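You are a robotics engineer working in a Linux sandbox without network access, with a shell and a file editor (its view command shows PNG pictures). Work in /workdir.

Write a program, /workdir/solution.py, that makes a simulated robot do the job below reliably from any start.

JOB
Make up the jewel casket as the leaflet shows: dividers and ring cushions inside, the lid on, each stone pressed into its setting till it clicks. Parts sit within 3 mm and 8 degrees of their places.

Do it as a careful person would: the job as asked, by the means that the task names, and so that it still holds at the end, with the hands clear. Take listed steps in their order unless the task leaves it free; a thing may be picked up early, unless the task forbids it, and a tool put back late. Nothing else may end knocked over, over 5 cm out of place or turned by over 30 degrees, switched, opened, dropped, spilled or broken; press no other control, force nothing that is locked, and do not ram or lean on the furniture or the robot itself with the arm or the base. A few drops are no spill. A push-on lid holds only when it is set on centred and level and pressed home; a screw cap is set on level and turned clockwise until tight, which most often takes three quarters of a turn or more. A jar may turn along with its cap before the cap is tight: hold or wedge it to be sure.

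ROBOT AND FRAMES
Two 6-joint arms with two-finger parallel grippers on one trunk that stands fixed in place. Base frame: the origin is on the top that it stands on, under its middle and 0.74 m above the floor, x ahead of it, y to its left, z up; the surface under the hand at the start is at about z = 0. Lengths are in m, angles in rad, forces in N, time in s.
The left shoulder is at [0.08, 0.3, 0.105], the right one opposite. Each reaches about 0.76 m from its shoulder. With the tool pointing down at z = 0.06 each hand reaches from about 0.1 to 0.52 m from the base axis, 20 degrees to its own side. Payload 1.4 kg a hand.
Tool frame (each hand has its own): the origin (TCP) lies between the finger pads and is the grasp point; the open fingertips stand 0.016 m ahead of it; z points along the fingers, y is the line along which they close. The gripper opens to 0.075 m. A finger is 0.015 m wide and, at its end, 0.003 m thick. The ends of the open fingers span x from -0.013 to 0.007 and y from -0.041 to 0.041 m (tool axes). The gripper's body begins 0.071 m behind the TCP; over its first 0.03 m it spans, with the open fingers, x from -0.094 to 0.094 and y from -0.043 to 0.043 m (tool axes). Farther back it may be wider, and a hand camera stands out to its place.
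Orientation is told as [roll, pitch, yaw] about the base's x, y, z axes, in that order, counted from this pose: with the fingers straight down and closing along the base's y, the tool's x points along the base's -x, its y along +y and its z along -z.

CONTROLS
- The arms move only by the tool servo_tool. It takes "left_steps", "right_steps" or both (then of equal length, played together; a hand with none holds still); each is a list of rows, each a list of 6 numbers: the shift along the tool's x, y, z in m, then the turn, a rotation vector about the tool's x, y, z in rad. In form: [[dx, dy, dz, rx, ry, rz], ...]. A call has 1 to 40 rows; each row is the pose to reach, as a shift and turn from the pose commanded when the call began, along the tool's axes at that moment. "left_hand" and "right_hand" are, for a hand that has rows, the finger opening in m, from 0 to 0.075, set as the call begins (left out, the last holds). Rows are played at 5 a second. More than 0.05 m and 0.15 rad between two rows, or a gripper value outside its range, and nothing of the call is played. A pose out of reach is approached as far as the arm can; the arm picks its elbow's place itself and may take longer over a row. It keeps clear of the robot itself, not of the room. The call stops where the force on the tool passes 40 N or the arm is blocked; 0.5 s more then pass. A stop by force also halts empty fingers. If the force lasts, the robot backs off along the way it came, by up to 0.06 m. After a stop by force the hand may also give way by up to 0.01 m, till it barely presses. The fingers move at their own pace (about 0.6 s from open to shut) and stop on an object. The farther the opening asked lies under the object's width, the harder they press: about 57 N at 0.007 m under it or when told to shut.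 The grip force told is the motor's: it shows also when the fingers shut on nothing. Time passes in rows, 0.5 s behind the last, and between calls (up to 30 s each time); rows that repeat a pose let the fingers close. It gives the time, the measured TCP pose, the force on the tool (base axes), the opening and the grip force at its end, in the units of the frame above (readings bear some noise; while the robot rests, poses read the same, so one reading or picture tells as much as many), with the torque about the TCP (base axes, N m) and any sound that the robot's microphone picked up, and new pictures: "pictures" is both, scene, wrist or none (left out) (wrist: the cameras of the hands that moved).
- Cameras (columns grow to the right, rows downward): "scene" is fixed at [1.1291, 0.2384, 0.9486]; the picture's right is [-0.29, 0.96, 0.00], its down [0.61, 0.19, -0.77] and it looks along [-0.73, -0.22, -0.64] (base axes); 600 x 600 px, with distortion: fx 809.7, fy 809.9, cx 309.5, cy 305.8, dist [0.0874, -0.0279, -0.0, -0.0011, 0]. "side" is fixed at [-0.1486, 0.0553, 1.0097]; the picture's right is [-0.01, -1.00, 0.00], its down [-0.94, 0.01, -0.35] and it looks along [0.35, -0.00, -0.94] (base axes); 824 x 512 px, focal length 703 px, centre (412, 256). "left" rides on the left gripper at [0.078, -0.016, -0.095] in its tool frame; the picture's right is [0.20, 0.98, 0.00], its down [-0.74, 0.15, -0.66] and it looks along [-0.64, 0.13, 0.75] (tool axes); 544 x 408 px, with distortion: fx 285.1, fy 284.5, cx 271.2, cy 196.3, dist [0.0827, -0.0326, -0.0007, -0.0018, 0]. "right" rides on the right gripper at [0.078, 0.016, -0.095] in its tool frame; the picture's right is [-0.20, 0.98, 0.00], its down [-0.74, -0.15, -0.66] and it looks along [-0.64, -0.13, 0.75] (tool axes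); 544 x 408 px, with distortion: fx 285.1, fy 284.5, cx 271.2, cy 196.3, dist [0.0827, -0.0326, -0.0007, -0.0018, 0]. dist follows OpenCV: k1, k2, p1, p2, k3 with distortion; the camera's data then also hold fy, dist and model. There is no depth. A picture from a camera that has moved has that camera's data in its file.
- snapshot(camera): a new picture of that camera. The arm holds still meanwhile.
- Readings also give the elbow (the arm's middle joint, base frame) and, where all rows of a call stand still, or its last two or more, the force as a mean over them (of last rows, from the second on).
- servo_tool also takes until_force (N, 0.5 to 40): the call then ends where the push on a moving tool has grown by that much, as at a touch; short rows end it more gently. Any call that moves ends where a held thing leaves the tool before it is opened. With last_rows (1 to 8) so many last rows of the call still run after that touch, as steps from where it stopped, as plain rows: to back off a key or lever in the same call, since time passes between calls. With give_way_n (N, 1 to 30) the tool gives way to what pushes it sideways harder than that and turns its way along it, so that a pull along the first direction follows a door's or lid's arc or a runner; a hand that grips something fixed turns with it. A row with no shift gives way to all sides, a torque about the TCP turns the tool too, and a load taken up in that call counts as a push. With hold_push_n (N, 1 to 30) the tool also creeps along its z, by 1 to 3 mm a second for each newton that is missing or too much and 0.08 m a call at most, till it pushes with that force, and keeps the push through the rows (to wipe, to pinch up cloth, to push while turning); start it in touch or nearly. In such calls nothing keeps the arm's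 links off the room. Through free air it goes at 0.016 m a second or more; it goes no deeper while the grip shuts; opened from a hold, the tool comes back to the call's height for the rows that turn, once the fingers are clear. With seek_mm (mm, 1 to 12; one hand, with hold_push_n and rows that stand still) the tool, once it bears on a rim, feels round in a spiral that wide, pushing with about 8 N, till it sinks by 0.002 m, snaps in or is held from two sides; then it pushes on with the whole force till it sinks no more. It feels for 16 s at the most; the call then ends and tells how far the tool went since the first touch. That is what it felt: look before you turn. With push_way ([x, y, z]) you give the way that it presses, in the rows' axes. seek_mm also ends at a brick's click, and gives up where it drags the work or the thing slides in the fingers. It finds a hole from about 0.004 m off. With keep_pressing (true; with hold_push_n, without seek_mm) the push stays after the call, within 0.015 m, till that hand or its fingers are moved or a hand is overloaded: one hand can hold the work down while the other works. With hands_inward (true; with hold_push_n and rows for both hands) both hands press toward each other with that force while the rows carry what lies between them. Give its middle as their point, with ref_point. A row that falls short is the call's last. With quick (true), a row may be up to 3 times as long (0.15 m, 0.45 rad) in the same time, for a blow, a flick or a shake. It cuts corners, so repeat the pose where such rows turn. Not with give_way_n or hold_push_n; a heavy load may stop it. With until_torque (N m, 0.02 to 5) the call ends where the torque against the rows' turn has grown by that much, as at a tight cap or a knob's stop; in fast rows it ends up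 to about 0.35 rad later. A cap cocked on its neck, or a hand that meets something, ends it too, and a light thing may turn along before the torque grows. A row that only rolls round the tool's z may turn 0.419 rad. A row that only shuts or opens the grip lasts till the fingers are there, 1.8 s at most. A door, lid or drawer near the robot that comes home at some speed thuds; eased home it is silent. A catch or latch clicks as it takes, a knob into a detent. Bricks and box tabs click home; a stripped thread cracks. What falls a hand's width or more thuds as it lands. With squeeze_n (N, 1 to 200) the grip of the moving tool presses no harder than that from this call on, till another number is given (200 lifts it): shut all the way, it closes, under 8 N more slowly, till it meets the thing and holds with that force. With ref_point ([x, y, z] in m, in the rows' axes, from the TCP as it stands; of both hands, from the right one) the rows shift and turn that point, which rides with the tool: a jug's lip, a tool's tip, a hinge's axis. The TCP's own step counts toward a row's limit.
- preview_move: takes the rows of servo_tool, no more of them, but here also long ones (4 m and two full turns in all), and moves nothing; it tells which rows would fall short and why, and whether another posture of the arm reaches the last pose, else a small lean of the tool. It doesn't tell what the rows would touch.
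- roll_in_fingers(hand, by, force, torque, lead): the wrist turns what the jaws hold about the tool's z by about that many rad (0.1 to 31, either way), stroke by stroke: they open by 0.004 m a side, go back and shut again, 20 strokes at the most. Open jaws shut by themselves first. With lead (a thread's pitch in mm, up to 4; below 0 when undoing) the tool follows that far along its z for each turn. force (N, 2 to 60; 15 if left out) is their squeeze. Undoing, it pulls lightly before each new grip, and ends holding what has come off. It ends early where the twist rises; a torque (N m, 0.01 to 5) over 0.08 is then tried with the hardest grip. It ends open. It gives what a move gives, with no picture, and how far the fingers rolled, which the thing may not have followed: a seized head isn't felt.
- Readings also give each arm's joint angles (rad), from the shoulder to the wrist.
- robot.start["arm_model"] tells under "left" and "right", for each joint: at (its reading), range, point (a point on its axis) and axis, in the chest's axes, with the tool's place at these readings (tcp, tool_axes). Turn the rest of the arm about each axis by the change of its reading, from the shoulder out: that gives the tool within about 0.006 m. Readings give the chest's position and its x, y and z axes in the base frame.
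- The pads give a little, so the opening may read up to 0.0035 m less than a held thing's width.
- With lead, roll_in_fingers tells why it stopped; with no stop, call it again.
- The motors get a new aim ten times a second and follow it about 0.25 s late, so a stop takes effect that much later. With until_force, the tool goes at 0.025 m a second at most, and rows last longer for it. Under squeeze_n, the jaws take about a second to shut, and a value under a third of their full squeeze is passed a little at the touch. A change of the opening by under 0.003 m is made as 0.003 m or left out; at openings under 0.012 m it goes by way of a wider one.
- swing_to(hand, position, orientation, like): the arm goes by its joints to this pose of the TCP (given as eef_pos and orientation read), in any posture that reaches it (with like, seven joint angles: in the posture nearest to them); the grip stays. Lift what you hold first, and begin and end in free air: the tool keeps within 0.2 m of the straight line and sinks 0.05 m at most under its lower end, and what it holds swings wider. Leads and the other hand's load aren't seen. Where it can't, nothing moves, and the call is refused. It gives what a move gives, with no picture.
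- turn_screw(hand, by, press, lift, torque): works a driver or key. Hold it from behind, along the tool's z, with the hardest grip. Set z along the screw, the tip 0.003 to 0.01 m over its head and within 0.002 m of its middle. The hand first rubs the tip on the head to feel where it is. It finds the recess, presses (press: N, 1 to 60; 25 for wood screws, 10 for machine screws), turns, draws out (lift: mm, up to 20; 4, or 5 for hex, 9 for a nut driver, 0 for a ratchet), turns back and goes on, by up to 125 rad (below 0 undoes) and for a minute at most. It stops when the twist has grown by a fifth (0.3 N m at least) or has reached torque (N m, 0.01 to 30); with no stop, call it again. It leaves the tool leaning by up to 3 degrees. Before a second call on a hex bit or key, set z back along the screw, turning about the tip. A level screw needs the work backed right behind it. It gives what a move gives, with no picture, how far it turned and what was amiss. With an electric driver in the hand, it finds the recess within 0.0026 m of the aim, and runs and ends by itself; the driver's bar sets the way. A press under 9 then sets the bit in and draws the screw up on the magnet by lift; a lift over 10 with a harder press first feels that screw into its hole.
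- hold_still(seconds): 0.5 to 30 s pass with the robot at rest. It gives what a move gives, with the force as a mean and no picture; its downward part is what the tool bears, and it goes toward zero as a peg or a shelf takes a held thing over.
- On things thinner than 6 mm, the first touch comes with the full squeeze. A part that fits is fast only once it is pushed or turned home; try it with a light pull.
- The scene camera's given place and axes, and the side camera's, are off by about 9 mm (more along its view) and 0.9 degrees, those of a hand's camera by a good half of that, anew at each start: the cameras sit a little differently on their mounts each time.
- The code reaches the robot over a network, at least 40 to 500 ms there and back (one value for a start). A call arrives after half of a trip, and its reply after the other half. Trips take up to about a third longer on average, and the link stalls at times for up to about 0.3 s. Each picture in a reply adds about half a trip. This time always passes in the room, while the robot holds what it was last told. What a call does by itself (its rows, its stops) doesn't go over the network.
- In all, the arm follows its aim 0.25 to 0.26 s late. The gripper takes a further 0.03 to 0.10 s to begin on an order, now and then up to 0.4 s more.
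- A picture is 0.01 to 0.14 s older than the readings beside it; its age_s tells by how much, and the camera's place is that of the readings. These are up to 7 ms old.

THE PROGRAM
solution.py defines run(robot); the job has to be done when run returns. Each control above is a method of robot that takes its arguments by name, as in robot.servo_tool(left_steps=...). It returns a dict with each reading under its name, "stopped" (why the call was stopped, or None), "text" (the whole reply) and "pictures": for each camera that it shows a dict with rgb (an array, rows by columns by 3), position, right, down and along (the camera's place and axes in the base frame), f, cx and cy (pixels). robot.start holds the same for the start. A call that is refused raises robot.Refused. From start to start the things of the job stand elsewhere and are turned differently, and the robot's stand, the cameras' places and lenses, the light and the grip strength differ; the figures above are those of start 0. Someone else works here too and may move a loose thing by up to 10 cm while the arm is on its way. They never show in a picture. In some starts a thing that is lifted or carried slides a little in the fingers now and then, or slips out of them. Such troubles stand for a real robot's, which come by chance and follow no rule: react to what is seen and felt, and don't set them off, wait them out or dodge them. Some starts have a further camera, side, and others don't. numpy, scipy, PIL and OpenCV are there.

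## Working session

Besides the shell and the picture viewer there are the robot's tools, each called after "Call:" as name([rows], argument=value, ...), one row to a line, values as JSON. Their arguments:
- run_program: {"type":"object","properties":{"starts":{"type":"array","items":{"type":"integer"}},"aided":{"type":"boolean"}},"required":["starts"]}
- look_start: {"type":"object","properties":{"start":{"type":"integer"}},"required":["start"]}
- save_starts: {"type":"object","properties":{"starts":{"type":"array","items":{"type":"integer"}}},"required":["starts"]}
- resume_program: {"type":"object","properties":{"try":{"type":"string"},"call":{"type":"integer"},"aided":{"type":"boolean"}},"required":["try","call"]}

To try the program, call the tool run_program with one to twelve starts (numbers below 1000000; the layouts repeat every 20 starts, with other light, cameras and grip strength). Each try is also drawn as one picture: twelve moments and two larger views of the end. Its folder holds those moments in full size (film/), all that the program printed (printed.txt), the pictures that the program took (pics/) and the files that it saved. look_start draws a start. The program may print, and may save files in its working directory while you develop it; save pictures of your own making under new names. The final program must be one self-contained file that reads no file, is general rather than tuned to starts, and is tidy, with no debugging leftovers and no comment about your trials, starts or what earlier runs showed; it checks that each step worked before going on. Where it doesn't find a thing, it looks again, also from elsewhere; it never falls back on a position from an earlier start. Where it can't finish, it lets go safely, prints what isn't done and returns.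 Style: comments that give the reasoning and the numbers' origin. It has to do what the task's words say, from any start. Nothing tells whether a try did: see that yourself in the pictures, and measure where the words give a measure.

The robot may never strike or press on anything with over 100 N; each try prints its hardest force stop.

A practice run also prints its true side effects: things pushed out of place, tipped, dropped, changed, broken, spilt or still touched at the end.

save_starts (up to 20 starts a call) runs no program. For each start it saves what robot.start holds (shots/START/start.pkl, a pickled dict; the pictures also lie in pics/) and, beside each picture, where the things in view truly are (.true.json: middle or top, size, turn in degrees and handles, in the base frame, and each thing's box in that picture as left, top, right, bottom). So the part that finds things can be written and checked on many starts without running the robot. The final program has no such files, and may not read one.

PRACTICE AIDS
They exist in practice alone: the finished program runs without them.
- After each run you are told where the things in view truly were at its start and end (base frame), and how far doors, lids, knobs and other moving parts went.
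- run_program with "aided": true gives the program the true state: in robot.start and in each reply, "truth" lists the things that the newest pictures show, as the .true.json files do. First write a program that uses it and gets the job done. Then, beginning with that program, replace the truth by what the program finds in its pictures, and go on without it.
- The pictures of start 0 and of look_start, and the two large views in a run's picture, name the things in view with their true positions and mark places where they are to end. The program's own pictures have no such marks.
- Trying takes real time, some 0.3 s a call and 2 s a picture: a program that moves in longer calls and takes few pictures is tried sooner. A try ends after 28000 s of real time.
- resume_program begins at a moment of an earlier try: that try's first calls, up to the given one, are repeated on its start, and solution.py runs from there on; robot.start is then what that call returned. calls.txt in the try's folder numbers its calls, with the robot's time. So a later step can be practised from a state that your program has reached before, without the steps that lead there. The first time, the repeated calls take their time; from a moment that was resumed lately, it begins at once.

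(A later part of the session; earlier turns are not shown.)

```bash
cd /workdir; cat src/80_job.py dev/trace.py dev/full.py dev/build.sh dev/common.py dev/pics.py
```

```text
# ---------------------------------------------------------------- the job

ATTEMPTS = 7  # for each part
ALL_ROUND = [np.r_[way, 0] for radius in (1.2, 2.5) for way in oval(radius, radius, 8)[[0, 4, 2, 6, 1, 5, 3, 7]] * MM]


class Job:
    """Fits the parts one by one. Each is taken, brought to its seat, put in and checked."""

    def __init__(self, robot):
        self.bench = Bench(robot)
        self.planner = Planner(self.bench)
        self.last = None  # the part that was last worked on
        self.shunned = []

    def make_up(self):
        self.bench.survey()
        for kind in KIT:
            while self.bench.free_seats(kind):
                self._fit_one(kind)

    def _fit_one(self, kind):
        self.shunned, failures, stops = [], 0, 0
        while failures < ATTEMPTS and stops < ATTEMPTS:
            try:
                arm, part, direct = self._take(kind)
                put = self.planner.put(arm, part) if direct else None
                if put is None:
                    stops += 1
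                    self._set_down(arm, part)
                else:
                    self._put_in(arm, part, put)
                    print(f'{kind.name}: fitted')
                    return
            except Trouble as trouble:
                print(f'{kind.name}: {trouble}')
                failures += 1
                self.free_hands()
        raise Trouble(f'the {kind.name} could not be fitted')

    # ------------------------------------------------------------ taking a part

    def _next_part(self, kind):
        near = np.zeros(3) if self.last is None else self.last.middle
        if not self.bench.loose(kind):
            self.bench.search(kind, near)
        return min(self.bench.loose(kind), key=lambda part: length(part.middle - near))

    def _take(self, kind):
        """Looks at a part from the side and then from over the grip, until the grip that is best
        for what the views show is the one that the hand is over. Then takes it."""
        bench, views = self.bench, []
        part = self.last = self._next_part(kind)
        note('take', None, None, kind=kind.name, at=part.middle * 1e3)  #D
        prospects = self.planner.prospects(part)
        arm = min(bench.arms, key=lambda arm: length(arm.foot - part.middle))
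        for _ in range(7):
            pick = self.planner.pick(part, prospects, shunned=self.shunned)
            eyes = [view.eye for view in views]
            if pick:
                arm, over = pick.arm, raised(pick.tool, HOVER)
                note('  pick', arm, over, score=round(pick.score, 2), lean=round(pick.lean / DEG), gap=pick.gap * 1e3, part=part)  #D
                if (len(views) > 1 and length(over[:3, 3] - arm.tool[:3, 3]) < 12 * MM
                        and angle_between(over, arm.tool) < 25 * DEG and abs(arm.gap - pick.gap) < 2.5 * MM):
                    self.shunned.append(pick)
                    return arm, part, self._grasp(pick, part) and pick.direct
                eyes.append(apply(over, arm.mount[:3, 3]))
            if pick and views:
                bench.go(arm, over, gap=pick.gap)
            else:
                bench.go(arm, self.planner.side_view(arm, part, eyes), gap=WIDE_OPEN)
            views.append(bench.look(arm))
            if part not in bench.parts:
                raise Trouble('it is no longer where it was')
            if not part.locate(views[-3:], bench.floors()):
                views = views[-1:] if part.locate(views[-1:], bench.floors()) else []
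        raise Trouble('no sure grip was found')

    def _grasp(self, pick, part):
        """Closes the fingers on a part and lifts it. Gives whether it lies flat between them."""
        arm = pick.arm
        arm.move(raised(pick.tool, 11 * MM), stride=0.01)
        if arm.lower(pick.tool) > 1.5 * MM:
            raise Trouble('the fingers came down on something')
        arm.ease()
        # Closing centres the part between the pads; along them, it stays where it lay.
        offset = to_twist(inverse(arm.tool) @ pick.tool) * (1, 0, 1, 0, 1, 0)
        arm.set_gap(0, squeeze_n=part.kind.squeeze)
        note('  closed', arm, pick.tool, gap=round(arm.gap * 1e3, 1), width=pick.width * 1e3)  #D
        if arm.gap < 0.4 * pick.width:
            raise Trouble('the fingers closed on nothing')
        arm.load, part.hold = part, from_twist(offset) @ inverse(pick.tool) @ part.place
        arm.move(raised(arm.tool, 20 * MM), stride=0.006)
        return arm.gap < pick.width + 0.5 * MM

    def _check_hold(self, arm, part):
        """Looks, and compares the part in the fingers with how it was taken."""
        view = self.bench.look(arm)
        seen = part.in_hand(view, arm.tool)
        note('  hold', None, None, part=part, slid=None if seen is None else np.r_[(apply(seen, part.kind.middle) - apply(part.hold, part.kind.middle)) * 1e3, to_twist(seen @ inverse(part.hold))[3:] / DEG])  #D
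        if seen is not None and part.kind in (LID, CUSHION):
            part.hold = seen

    def _let_go(self, arm):
        """Opens the fingers a little, and rises."""
        arm.ease()
        part, arm.load = arm.load, None
        part.place, part.hold, part.seen_from = arm.tool @ part.hold, None, np.inf
        arm.set_gap(max(arm.gap + RELEASE + 4 * MM * (part.kind is CUSHION), 0.013), squeeze_n=200)
        arm.move(raised(arm.tool, HOVER), stride=0.008)

    def _set_down(self, arm, part):
        """Sets a part on a free place of the mat, to be taken anew."""
        tool = self.planner.stop(arm, part)
        if tool is None:
            raise Trouble('there is no place to set it down')
        note('set down', arm, tool, tilt=round(tilt_of(tool @ part.hold) / DEG))  #D
        self.bench.go(arm, raised(tool, HOVER))
        self._check_hold(arm, part)
        tool = raised(tool, MAT_TOP - apply(tool @ part.hold, part.kind.corners)[:, 2].min())
        arm.move(raised(tool, 8 * MM), stride=0.01)
        arm.lower(raised(tool, -MM))
        self._let_go(arm)
        if tilt_of(part.place) < 40 * DEG:
            part.place = level(part.place, MAT_TOP)
        self.shunned = []
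        self.bench.look(arm)

    def free_hands(self):
        """After trouble: gets rid of what is held without dropping it, and rises."""
        for arm in self.bench.arms:
            arm.ease()
            part = arm.load
            if part is not None and arm.gap < MM:
                arm.load, part.hold = None, None
                self.bench.parts.remove(part)
            elif part is not None:
                arm.rise()
                self._set_down(arm, part)
            if arm.gap < 0.013:
                arm.set_gap(0.013)
            arm.rise()

    # ------------------------------------------------------------ putting a part in

    def _put_in(self, arm, part, put):
        kind, bench = part.kind, self.bench

        def tool_at(height, along=0.0, pitch=0.0):
            """The tool's pose with the part this far from its seat, by the newest view."""
            return (bench.seat_pose(kind, put.seat) @ put.turn
                    @ pose((along, 0, height), (0, pitch, 0)) @ inverse(part.hold))

        note('put', arm, put.tool, seat=put.seat)  #D
        start = kind.lead + CUSHION_DROP * (kind is CUSHION)
        bench.go(arm, tool_at(start + 0.025))
        self._check_hold(arm, part)
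        arm.move(tool_at(start + 9 * MM), stride=0.008)
        self._check_hold(arm, part)
        if kind in DIVIDERS:
            self._slot_divider(arm, part, tool_at)
        elif kind is CUSHION:
            if arm.lower(tool_at(CUSHION_DROP), ALL_ROUND) > 3 * MM:
                raise Trouble('it does not go in between the dividers')
        elif kind is LID:
            if arm.lower(tool_at(0), ALL_ROUND) > 2 * MM:
                raise Trouble('it does not go into the rim')
            for force in (6, 12, 12, 6):
                arm.creep(tool_at(0), force)
        else:
            self._snap_stone(arm, tool_at(0))
        note('  in', arm, tool_at(0))  #D
        self._let_go(arm)
        self._confirm(arm, part, put)

    def _slot_divider(self, arm, part, tool_at):
        """The divider is only 1 mm shorter than the casket, and the rim has no chamfer. So one end
        dips in first and is pushed to its wall; then the other end is sure to clear the rim.
        Further down, the ends find their slots between the ribs, again one after the other.
        Heights are counted from the seat: the rim is 30 mm over it, and the ribs 21.7 mm."""
        dip = 2.5 * MM / part.kind.size[0]
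        end = max((1, -1), key=lambda end: arm.margins(tool_at(33 * MM, 0, end * dip)))
        across = tool_at(0)[:3, 1]
        feel = [across * shift * MM for shift in (1.2, -1.2, 2.4, -2.4)]
        if arm.lower(tool_at(29 * MM, -2.5 * MM * end, end * dip)) > 1.5 * MM:
            raise Trouble('it does not clear the rim')
        for along in (0, 2, 3.5, 3.5):
            arm.creep(tool_at(29 * MM, along * MM * end, end * dip))
            note('      wall', arm, tool_at(29 * MM, 0, end * dip))  #D
        if arm.lower(tool_at(25.5 * MM, 2 * MM * end, end * dip / 3)) > 1.5 * MM:
            raise Trouble('it does not clear the rim')
        # With that end at its wall, the divider is half a millimetre off the middle.
        shift = (inverse(tool_at(0) @ part.hold) @ arm.tool @ part.hold)[0, 3] - 0.5 * MM * end
        part.hold = part.hold @ pose((-shift, 0, 0))
        arm.ease()
        self.bench.look(arm)
        for height, pitch, push in ((20.5, end * dip * 0.8, 1), (16, 0, 1), (0, 0, 3)):
            if arm.lower(tool_at(height * MM, 0, pitch), feel, push) > 2 * MM:
                raise Trouble('it does not go into its slots')

    def _snap_stone(self, arm, seated):
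        """Lowers a stone into the mouth of its setting, 1.8 mm over the seat, and presses harder and
        harder until it clicks. The robot stops at 40 N."""
        arm.heard = ''
        arm.lower(raised(seated, 1.5 * MM))
        for aside in [np.zeros(3)] + ALL_ROUND[:8]:
            for force in (3, 8, 13, 18, 23, 28, 33):
                arm.creep(pose(aside) @ seated, force, RUBBING_LAG if force < 5 else MOST_LAG)
                note('      press', arm, seated, force=force, heard=arm.heard)  #D
                if 'snap' in arm.heard:
                    return
        raise Trouble('it does not click')

    def _confirm(self, arm, part, put):
        """Counts a part as fitted once touch or sight shows it in its seat."""
        kind, bench = part.kind, self.bench
        seat = bench.seat_pose(kind, put.seat) @ put.turn
        if kind in DIVIDERS or kind is CUSHION:
            part.place = seat
            excess = self._press_top(arm, part)
            note('  top', None, None, excess=round(excess * 1e3, 1))  #D
            if abs(excess) > 2.2 * MM:
                raise Trouble(f'its top is {excess / MM:.0f} mm off')
        elif kind is LID:
            view = bench.look(arm)
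            if not part.locate([view], [box(seat, 1, 1, -1, 0)]):
                raise Trouble('it is not to be seen on the casket')
            note('  lid', None, None, off=to_twist(inverse(seat) @ part.place) * np.r_[[1e3] * 3, [1 / DEG] * 3])  #D
            if length(part.place[:3, 3] - seat[:3, 3]) > 2.5 * MM or angle_between(part.place, seat) > 2 * DEG:
                raise Trouble('it does not sit in the rim')
            bench.lid, seat = part, part.place
        part.seat, part.place = put.seat, seat
        if kind is not LID:
            view = bench.look(arm)
            note('  done', None, None, part=part)  #D
            if kind in STONES and part.blob_in(view) is None:
                part.seat = None
                raise Trouble('it is not to be seen in its setting')

    def _press_top(self, arm, part):
        """Presses a part home with the fingertips. Gives how much higher than due its top is."""
        arm.set_gap(0.016 if part.kind is CUSHION else 0)
        top = part.place[2, 3] + part.kind.size[2]
        tool = arm.tool
        tool = raised(tool, top - apply(tool, arm.hand(arm.gap))[:, 2].min())
        arm.move(raised(tool, 9 * MM), stride=0.01)
        arm.lower(raised(tool, -4 * MM), push=3)
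        excess = arm.tool[2, 3] - tool[2, 3]
        arm.ease()
        arm.move(raised(arm.tool, HOVER), stride=0.01)
        return excess

    def undone(self):
        return [f'{len(self.bench.free_seats(kind))} x {kind.name}'
                for kind in KIT if self.bench.free_seats(kind)]


def run(robot):
    job = Job(robot)
    try:
        job.make_up()
    except (Trouble, robot.Refused) as trouble:
        print(f'Stopped, because {trouble}. Not fitted: {", ".join(job.undone())}.')
    try:
        job.free_hands()
        for arm in job.bench.arms:
            job.bench.park(arm)
    except (Trouble, robot.Refused) as trouble:
        print(f'The hands could not withdraw fully, because {trouble}.')


import pickle, traceback, time
np.set_printoptions(suppress=True,linewidth=250,precision=1,floatmode='fixed')
class Logged:
    def __init__(s,r): s.r=r; s.start=r.start; s.Refused=r.Refused; s.log=[('start',{},r.start,'')]; s.tag=''; s.truth=r.start.get('truth'); s.origin=None
    def __getattr__(s,n):
        def f(**k):
            o=getattr(s.r,n)(**k); s.log.append((n,k,o,s.tag))
            if o.get('pictures') and 'truth' in o: s.truth=o['truth']
            if o.get('stopped') or o.get('heard'): note('!!',None,None,stopped=o.get('stopped'),heard=o.get('heard'))
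            return o
        return f
def note(tag,arm,target,**k):
    s='%4d %s'%(len(LOG.log)-1,tag)
    if arm is not None:
        t=arm.tool; s+=' %s d%s r%s'%(arm.side[0],(t[:3,3]-target[:3,3])*1e3,to_twist(t@inverse(target))[3:]/DEG)
        if tag.startswith('      '): s+=' F%s'%np.array(arm.reply[arm.side+'_ft_force'])
        else: s+=' at%s'%np.round(t[:3,3]*1e3).astype(int)
    p=k.pop('part',None)
    if p is not None:
        s+=' est%s y%.0f t%.0f'%(p.middle*1e3,yaw_of(p.place)/DEG,tilt_of(p.place)/DEG)
        T=[t for t in LOG.truth or [] if p.kind.name in t['name']]
        if T and LOG.origin is not None:
            t=min(T,key=lambda t:length(t['centre']-LOG.origin-p.middle)); s+=' true%s y%.0f t%.0f'%(np.round((t['centre']-LOG.origin)*1e3).astype(int),t['yaw'],t['tilt'])
    TRACE.write(s+''.join(' %s=%s'%i for i in k.items())+'\n'); TRACE.flush()
_print=print
def print(*a):
    note('** '+' '.join(map(str,a)),None,None)
    if 'fitted' not in str(a[0]) or 'Stopped' in str(a[0]): _print(len(LOG.log)-1,*a)
_look=Bench.look
def _logged_look(s,arm):
    v=_look(s,arm); VIEWS[len(LOG.log)-1]=dict(side=arm.side,camera=v.camera,tool=arm.tool,gap=arm.gap,gain=arm.gain,parts=[(p.kind.name,p.place,p.hold,p.seat) for p in s.parts],casket=s.casket); return v
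Bench.look=_logged_look
_run=run
def run(robot):
    global LOG,TRACE,VIEWS
    LOG=Logged(robot); t=time.process_time(); TRACE=open('trace.txt','w'); VIEWS={}
    L=[u for u in robot.start.get('truth') or [] if 'long' in u['name']]
    if L: LOG.origin=np.array(L[0]['centre'])+[.085,-.2,-.023]
    try: experiment(LOG)
    except Exception: _print(traceback.format_exc()[-1200:])
    _print('calls',len(LOG.log),'pics',sum(len(l[2].get('pictures') or ()) for l in LOG.log),'cpu %.0f'%(time.process_time()-t))
    import cv2
    for l in LOG.log:
        for h,p in (l[2].get('pictures') or {}).items(): p.pop('rgb',None) if h in('scene','side') else p.update(rgb=cv2.imencode('.png',p['rgb'])[1])
    pickle.dump((LOG.log,VIEWS,LOG.origin),open('log.pkl','wb'))
experiment=_run
#!/bin/bash
# usage: build.sh [dev tail file]; none -> final
cd /workdir
if [ -z "$1" ]; then cat src/[0-9]*.py | grep -v '  #D$' > solution.py; else cat src/[0-9]*.py dev/trace.py dev/$1.py > solution.py; fi
python3 -m py_compile solution.py && wc -l solution.py
import sys,glob,pickle,os
sys.path.insert(0,'/workdir/dev')
for _f in sorted(glob.glob('/workdir/src/[0-9]*.py')): exec(compile(open(_f).read(),_f,'exec'),globals())
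from mont import mont
VERBOSE=0
def note(tag,arm,target,**k):
    if VERBOSE: print(tag,k)
np.set_printoptions(suppress=True,linewidth=200,precision=3)
def mount0(h):
    s=1 if h=='right' else -1
    z=np.array([-.6435,-s*.1335,.7537]);x=np.array([-s*.2028,.9792,0]);M=pose([.0778,s*.0162,-.095]);M[:3,:3]=Rotation.from_matrix(np.c_[x,np.cross(z,x),z]).as_matrix();return M
def readpose(o,h): r=o[h+'_orientation']; return tool_pose(o[h+'_eef_pos'],r[2],r[1],r[0])
def overlay(view,items,s=1.5,crop=None,gamma=.8,text=''):
    x0,y0,x1,y1=crop or (0,0,544,300)
    im=cv2.resize((255*(np.clip(view.rgb[y0:y1,x0:x1,::-1],0,255)/255.)**gamma).astype('uint8'),None,fx=s,fy=s,interpolation=cv2.INTER_CUBIC)
    for solids,place in items:
        for so in solids:
            p,_=outline(apply(place,so.corners),view.eye,3/285/s*1.5)
            for u in view.project(p):
                u=(u-[x0,y0]+.5)*s-.5
                if 0<=u[0]<im.shape[1]-1 and 0<=u[1]<im.shape[0]-1: im[int(round(u[1])),int(round(u[0]))]=(0,255,255)
    cv2.putText(im,str(text),(3,13),0,.45,(0,255,255),1)
    return im
import sys,pickle,cv2,numpy as np
sys.path.insert(0,'/workdir/dev');from mont import mont
# pics.py RUN cols scale crop(x0,y0,x1,y1|-) idx...
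L=pickle.load(open(f'/workdir/runs/{sys.argv[1]}/log.pkl','rb'));ims=[];s=float(sys.argv[3]);c=(0,0,544,408) if sys.argv[4]=='-' else eval(sys.argv[4])
for i in sys.argv[5:]:
    for h,p in L[int(i)][2]['pictures'].items():
        im=cv2.resize((255*(p['rgb'][c[1]:c[3],c[0]:c[2],::-1]/255.)**.75).astype('uint8'),None,fx=s,fy=s,interpolation=cv2.INTER_CUBIC if s>=1 else cv2.INTER_AREA);cv2.putText(im,f'{i} {L[int(i)][3]}',(3,13),0,.45,(0,255,255),1);ims.append(im)
mont(ims,'/workdir/tmp/m.png',int(sys.argv[2]))
```

```bash
cd /workdir; bash dev/build.sh full; cat dev/mont.py
```

```text
2220 solution.py
import sys, cv2, numpy as np
def mont(ims,out,cols=3,scale=1.0):
    h=max(i.shape[0] for i in ims); w=max(i.shape[1] for i in ims)
    g=[np.pad(i,((0,h-i.shape[0]),(0,w-i.shape[1]),(0,0))) for i in ims]
    while len(g)%cols: g.append(g[0]*0)
    M=np.vstack([np.hstack(g[k:k+cols]) for k in range(0,len(g),cols)])
    if scale!=1: M=cv2.resize(M,None,fx=scale,fy=scale,interpolation=cv2.INTER_CUBIC if scale>1 else cv2.INTER_AREA)
    cv2.imwrite(out,M)
if __name__=='__main__':
    ims=[]
    for f in sys.argv[3:]:
        i=cv2.imread(f); cv2.putText(i,f.split('/')[-1][:-4],(5,15),0,.5,(0,255,255),1); ims.append(i)
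    mont(ims,sys.argv[1],int(sys.argv[2]))
```

Call:
run_program(starts=[8], aided=true)

```text
start 8: the program ran to its end; ended at 2252 s after 1663 calls; force stops 0; side effects: none; picture: runs/011_start8/film.png
truly, at the start (base frame, m): long divider middle [0.23, 0.202, 0.023], turned -90.0 degrees; short divider middle [0.325, 0.137, 0.023], turned 0.0 degrees; short divider middle [0.325, 0.192, 0.023], turned 0.0 degrees; ring cushion middle [0.283, 0.297, 0.022], turned 31.0 degrees; ring cushion middle [0.353, 0.3, 0.022], turned 93.0 degrees; casket lid middle [0.377, -0.173, 0.027], turned -90.0 degrees; round turquoise stone middle [0.213, -0.19, 0.019], turned 117.0 degrees; round turquoise stone middle [0.16, -0.093, 0.007], turned 94.0 degrees; round turquoise stone middle [0.301, -0.231, 0.019], turned -77.0 degrees; round turquoise stone middle [0.26, -0.317, 0.007], turned -73.0 degrees; oval carnelian stone middle [0.153, 0.018, 0.007], turned 72.0 degrees; oval carnelian stone middle [0.314, -0.28, 0.019], turned -54.0 degrees; square lapis stone middle [0.421, -0.27, 0.019], turned -89.0 degrees; round amethyst stone middle [0.407, -0.303, 0.019], turned 167.0 degrees; order board middle [0.3, -0.327, -0.164], turned -90.0 degrees; casket body middle [0.315, 0.002, 0.029], turned -90.0 degrees
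truly, at the end (base frame, m): long divider middle [0.314, 0.002, 0.027], turned -90.0 degrees; short divider middle [0.314, -0.02, 0.027], turned 0.0 degrees; short divider middle [0.315, 0.025, 0.027], turned -180.0 degrees; ring cushion middle [0.294, 0.003, 0.026], turned 89.0 degrees; ring cushion middle [0.335, 0.003, 0.026], turned 92.0 degrees; casket lid middle [0.315, 0.002, 0.055], turned -90.0 degrees; round turquoise stone middle [0.344, -0.048, 0.056], turned -70.0 degrees; round turquoise stone middle [0.286, -0.048, 0.056], turned -44.0 degrees; round turquoise stone middle [0.344, 0.052, 0.056], turned -177.0 degrees; round turquoise stone middle [0.286, 0.052, 0.056], turned 1.0 degrees; oval carnelian stone middle [0.285, 0.002, 0.056], turned 90.0 degrees; oval carnelian stone middle [0.345, 0.002, 0.056], turned 89.0 degrees; square lapis stone middle [0.315, -0.034, 0.056], turned -90.0 degrees; square lapis stone middle [0.315, 0.038, 0.056], turned 90.0 degrees; round amethyst stone middle [0.407, -0.303, 0.019], turned 167.0 degrees; order board middle [0.3, -0.327, -0.164], turned -90.0 degrees
1520 amethyst: no sure grip was found
1543 amethyst: no sure grip was found
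1566 amethyst: no sure grip was found
1589 amethyst: no sure grip was found
1612 amethyst: no sure grip was found
1635 amethyst: no sure grip was found
1658 amethyst: no sure grip was found
1660 Stopped, because the amethyst could not be fitted. Not fitted: 1 x amethyst.
calls 1664 pics 246 cpu 184
```

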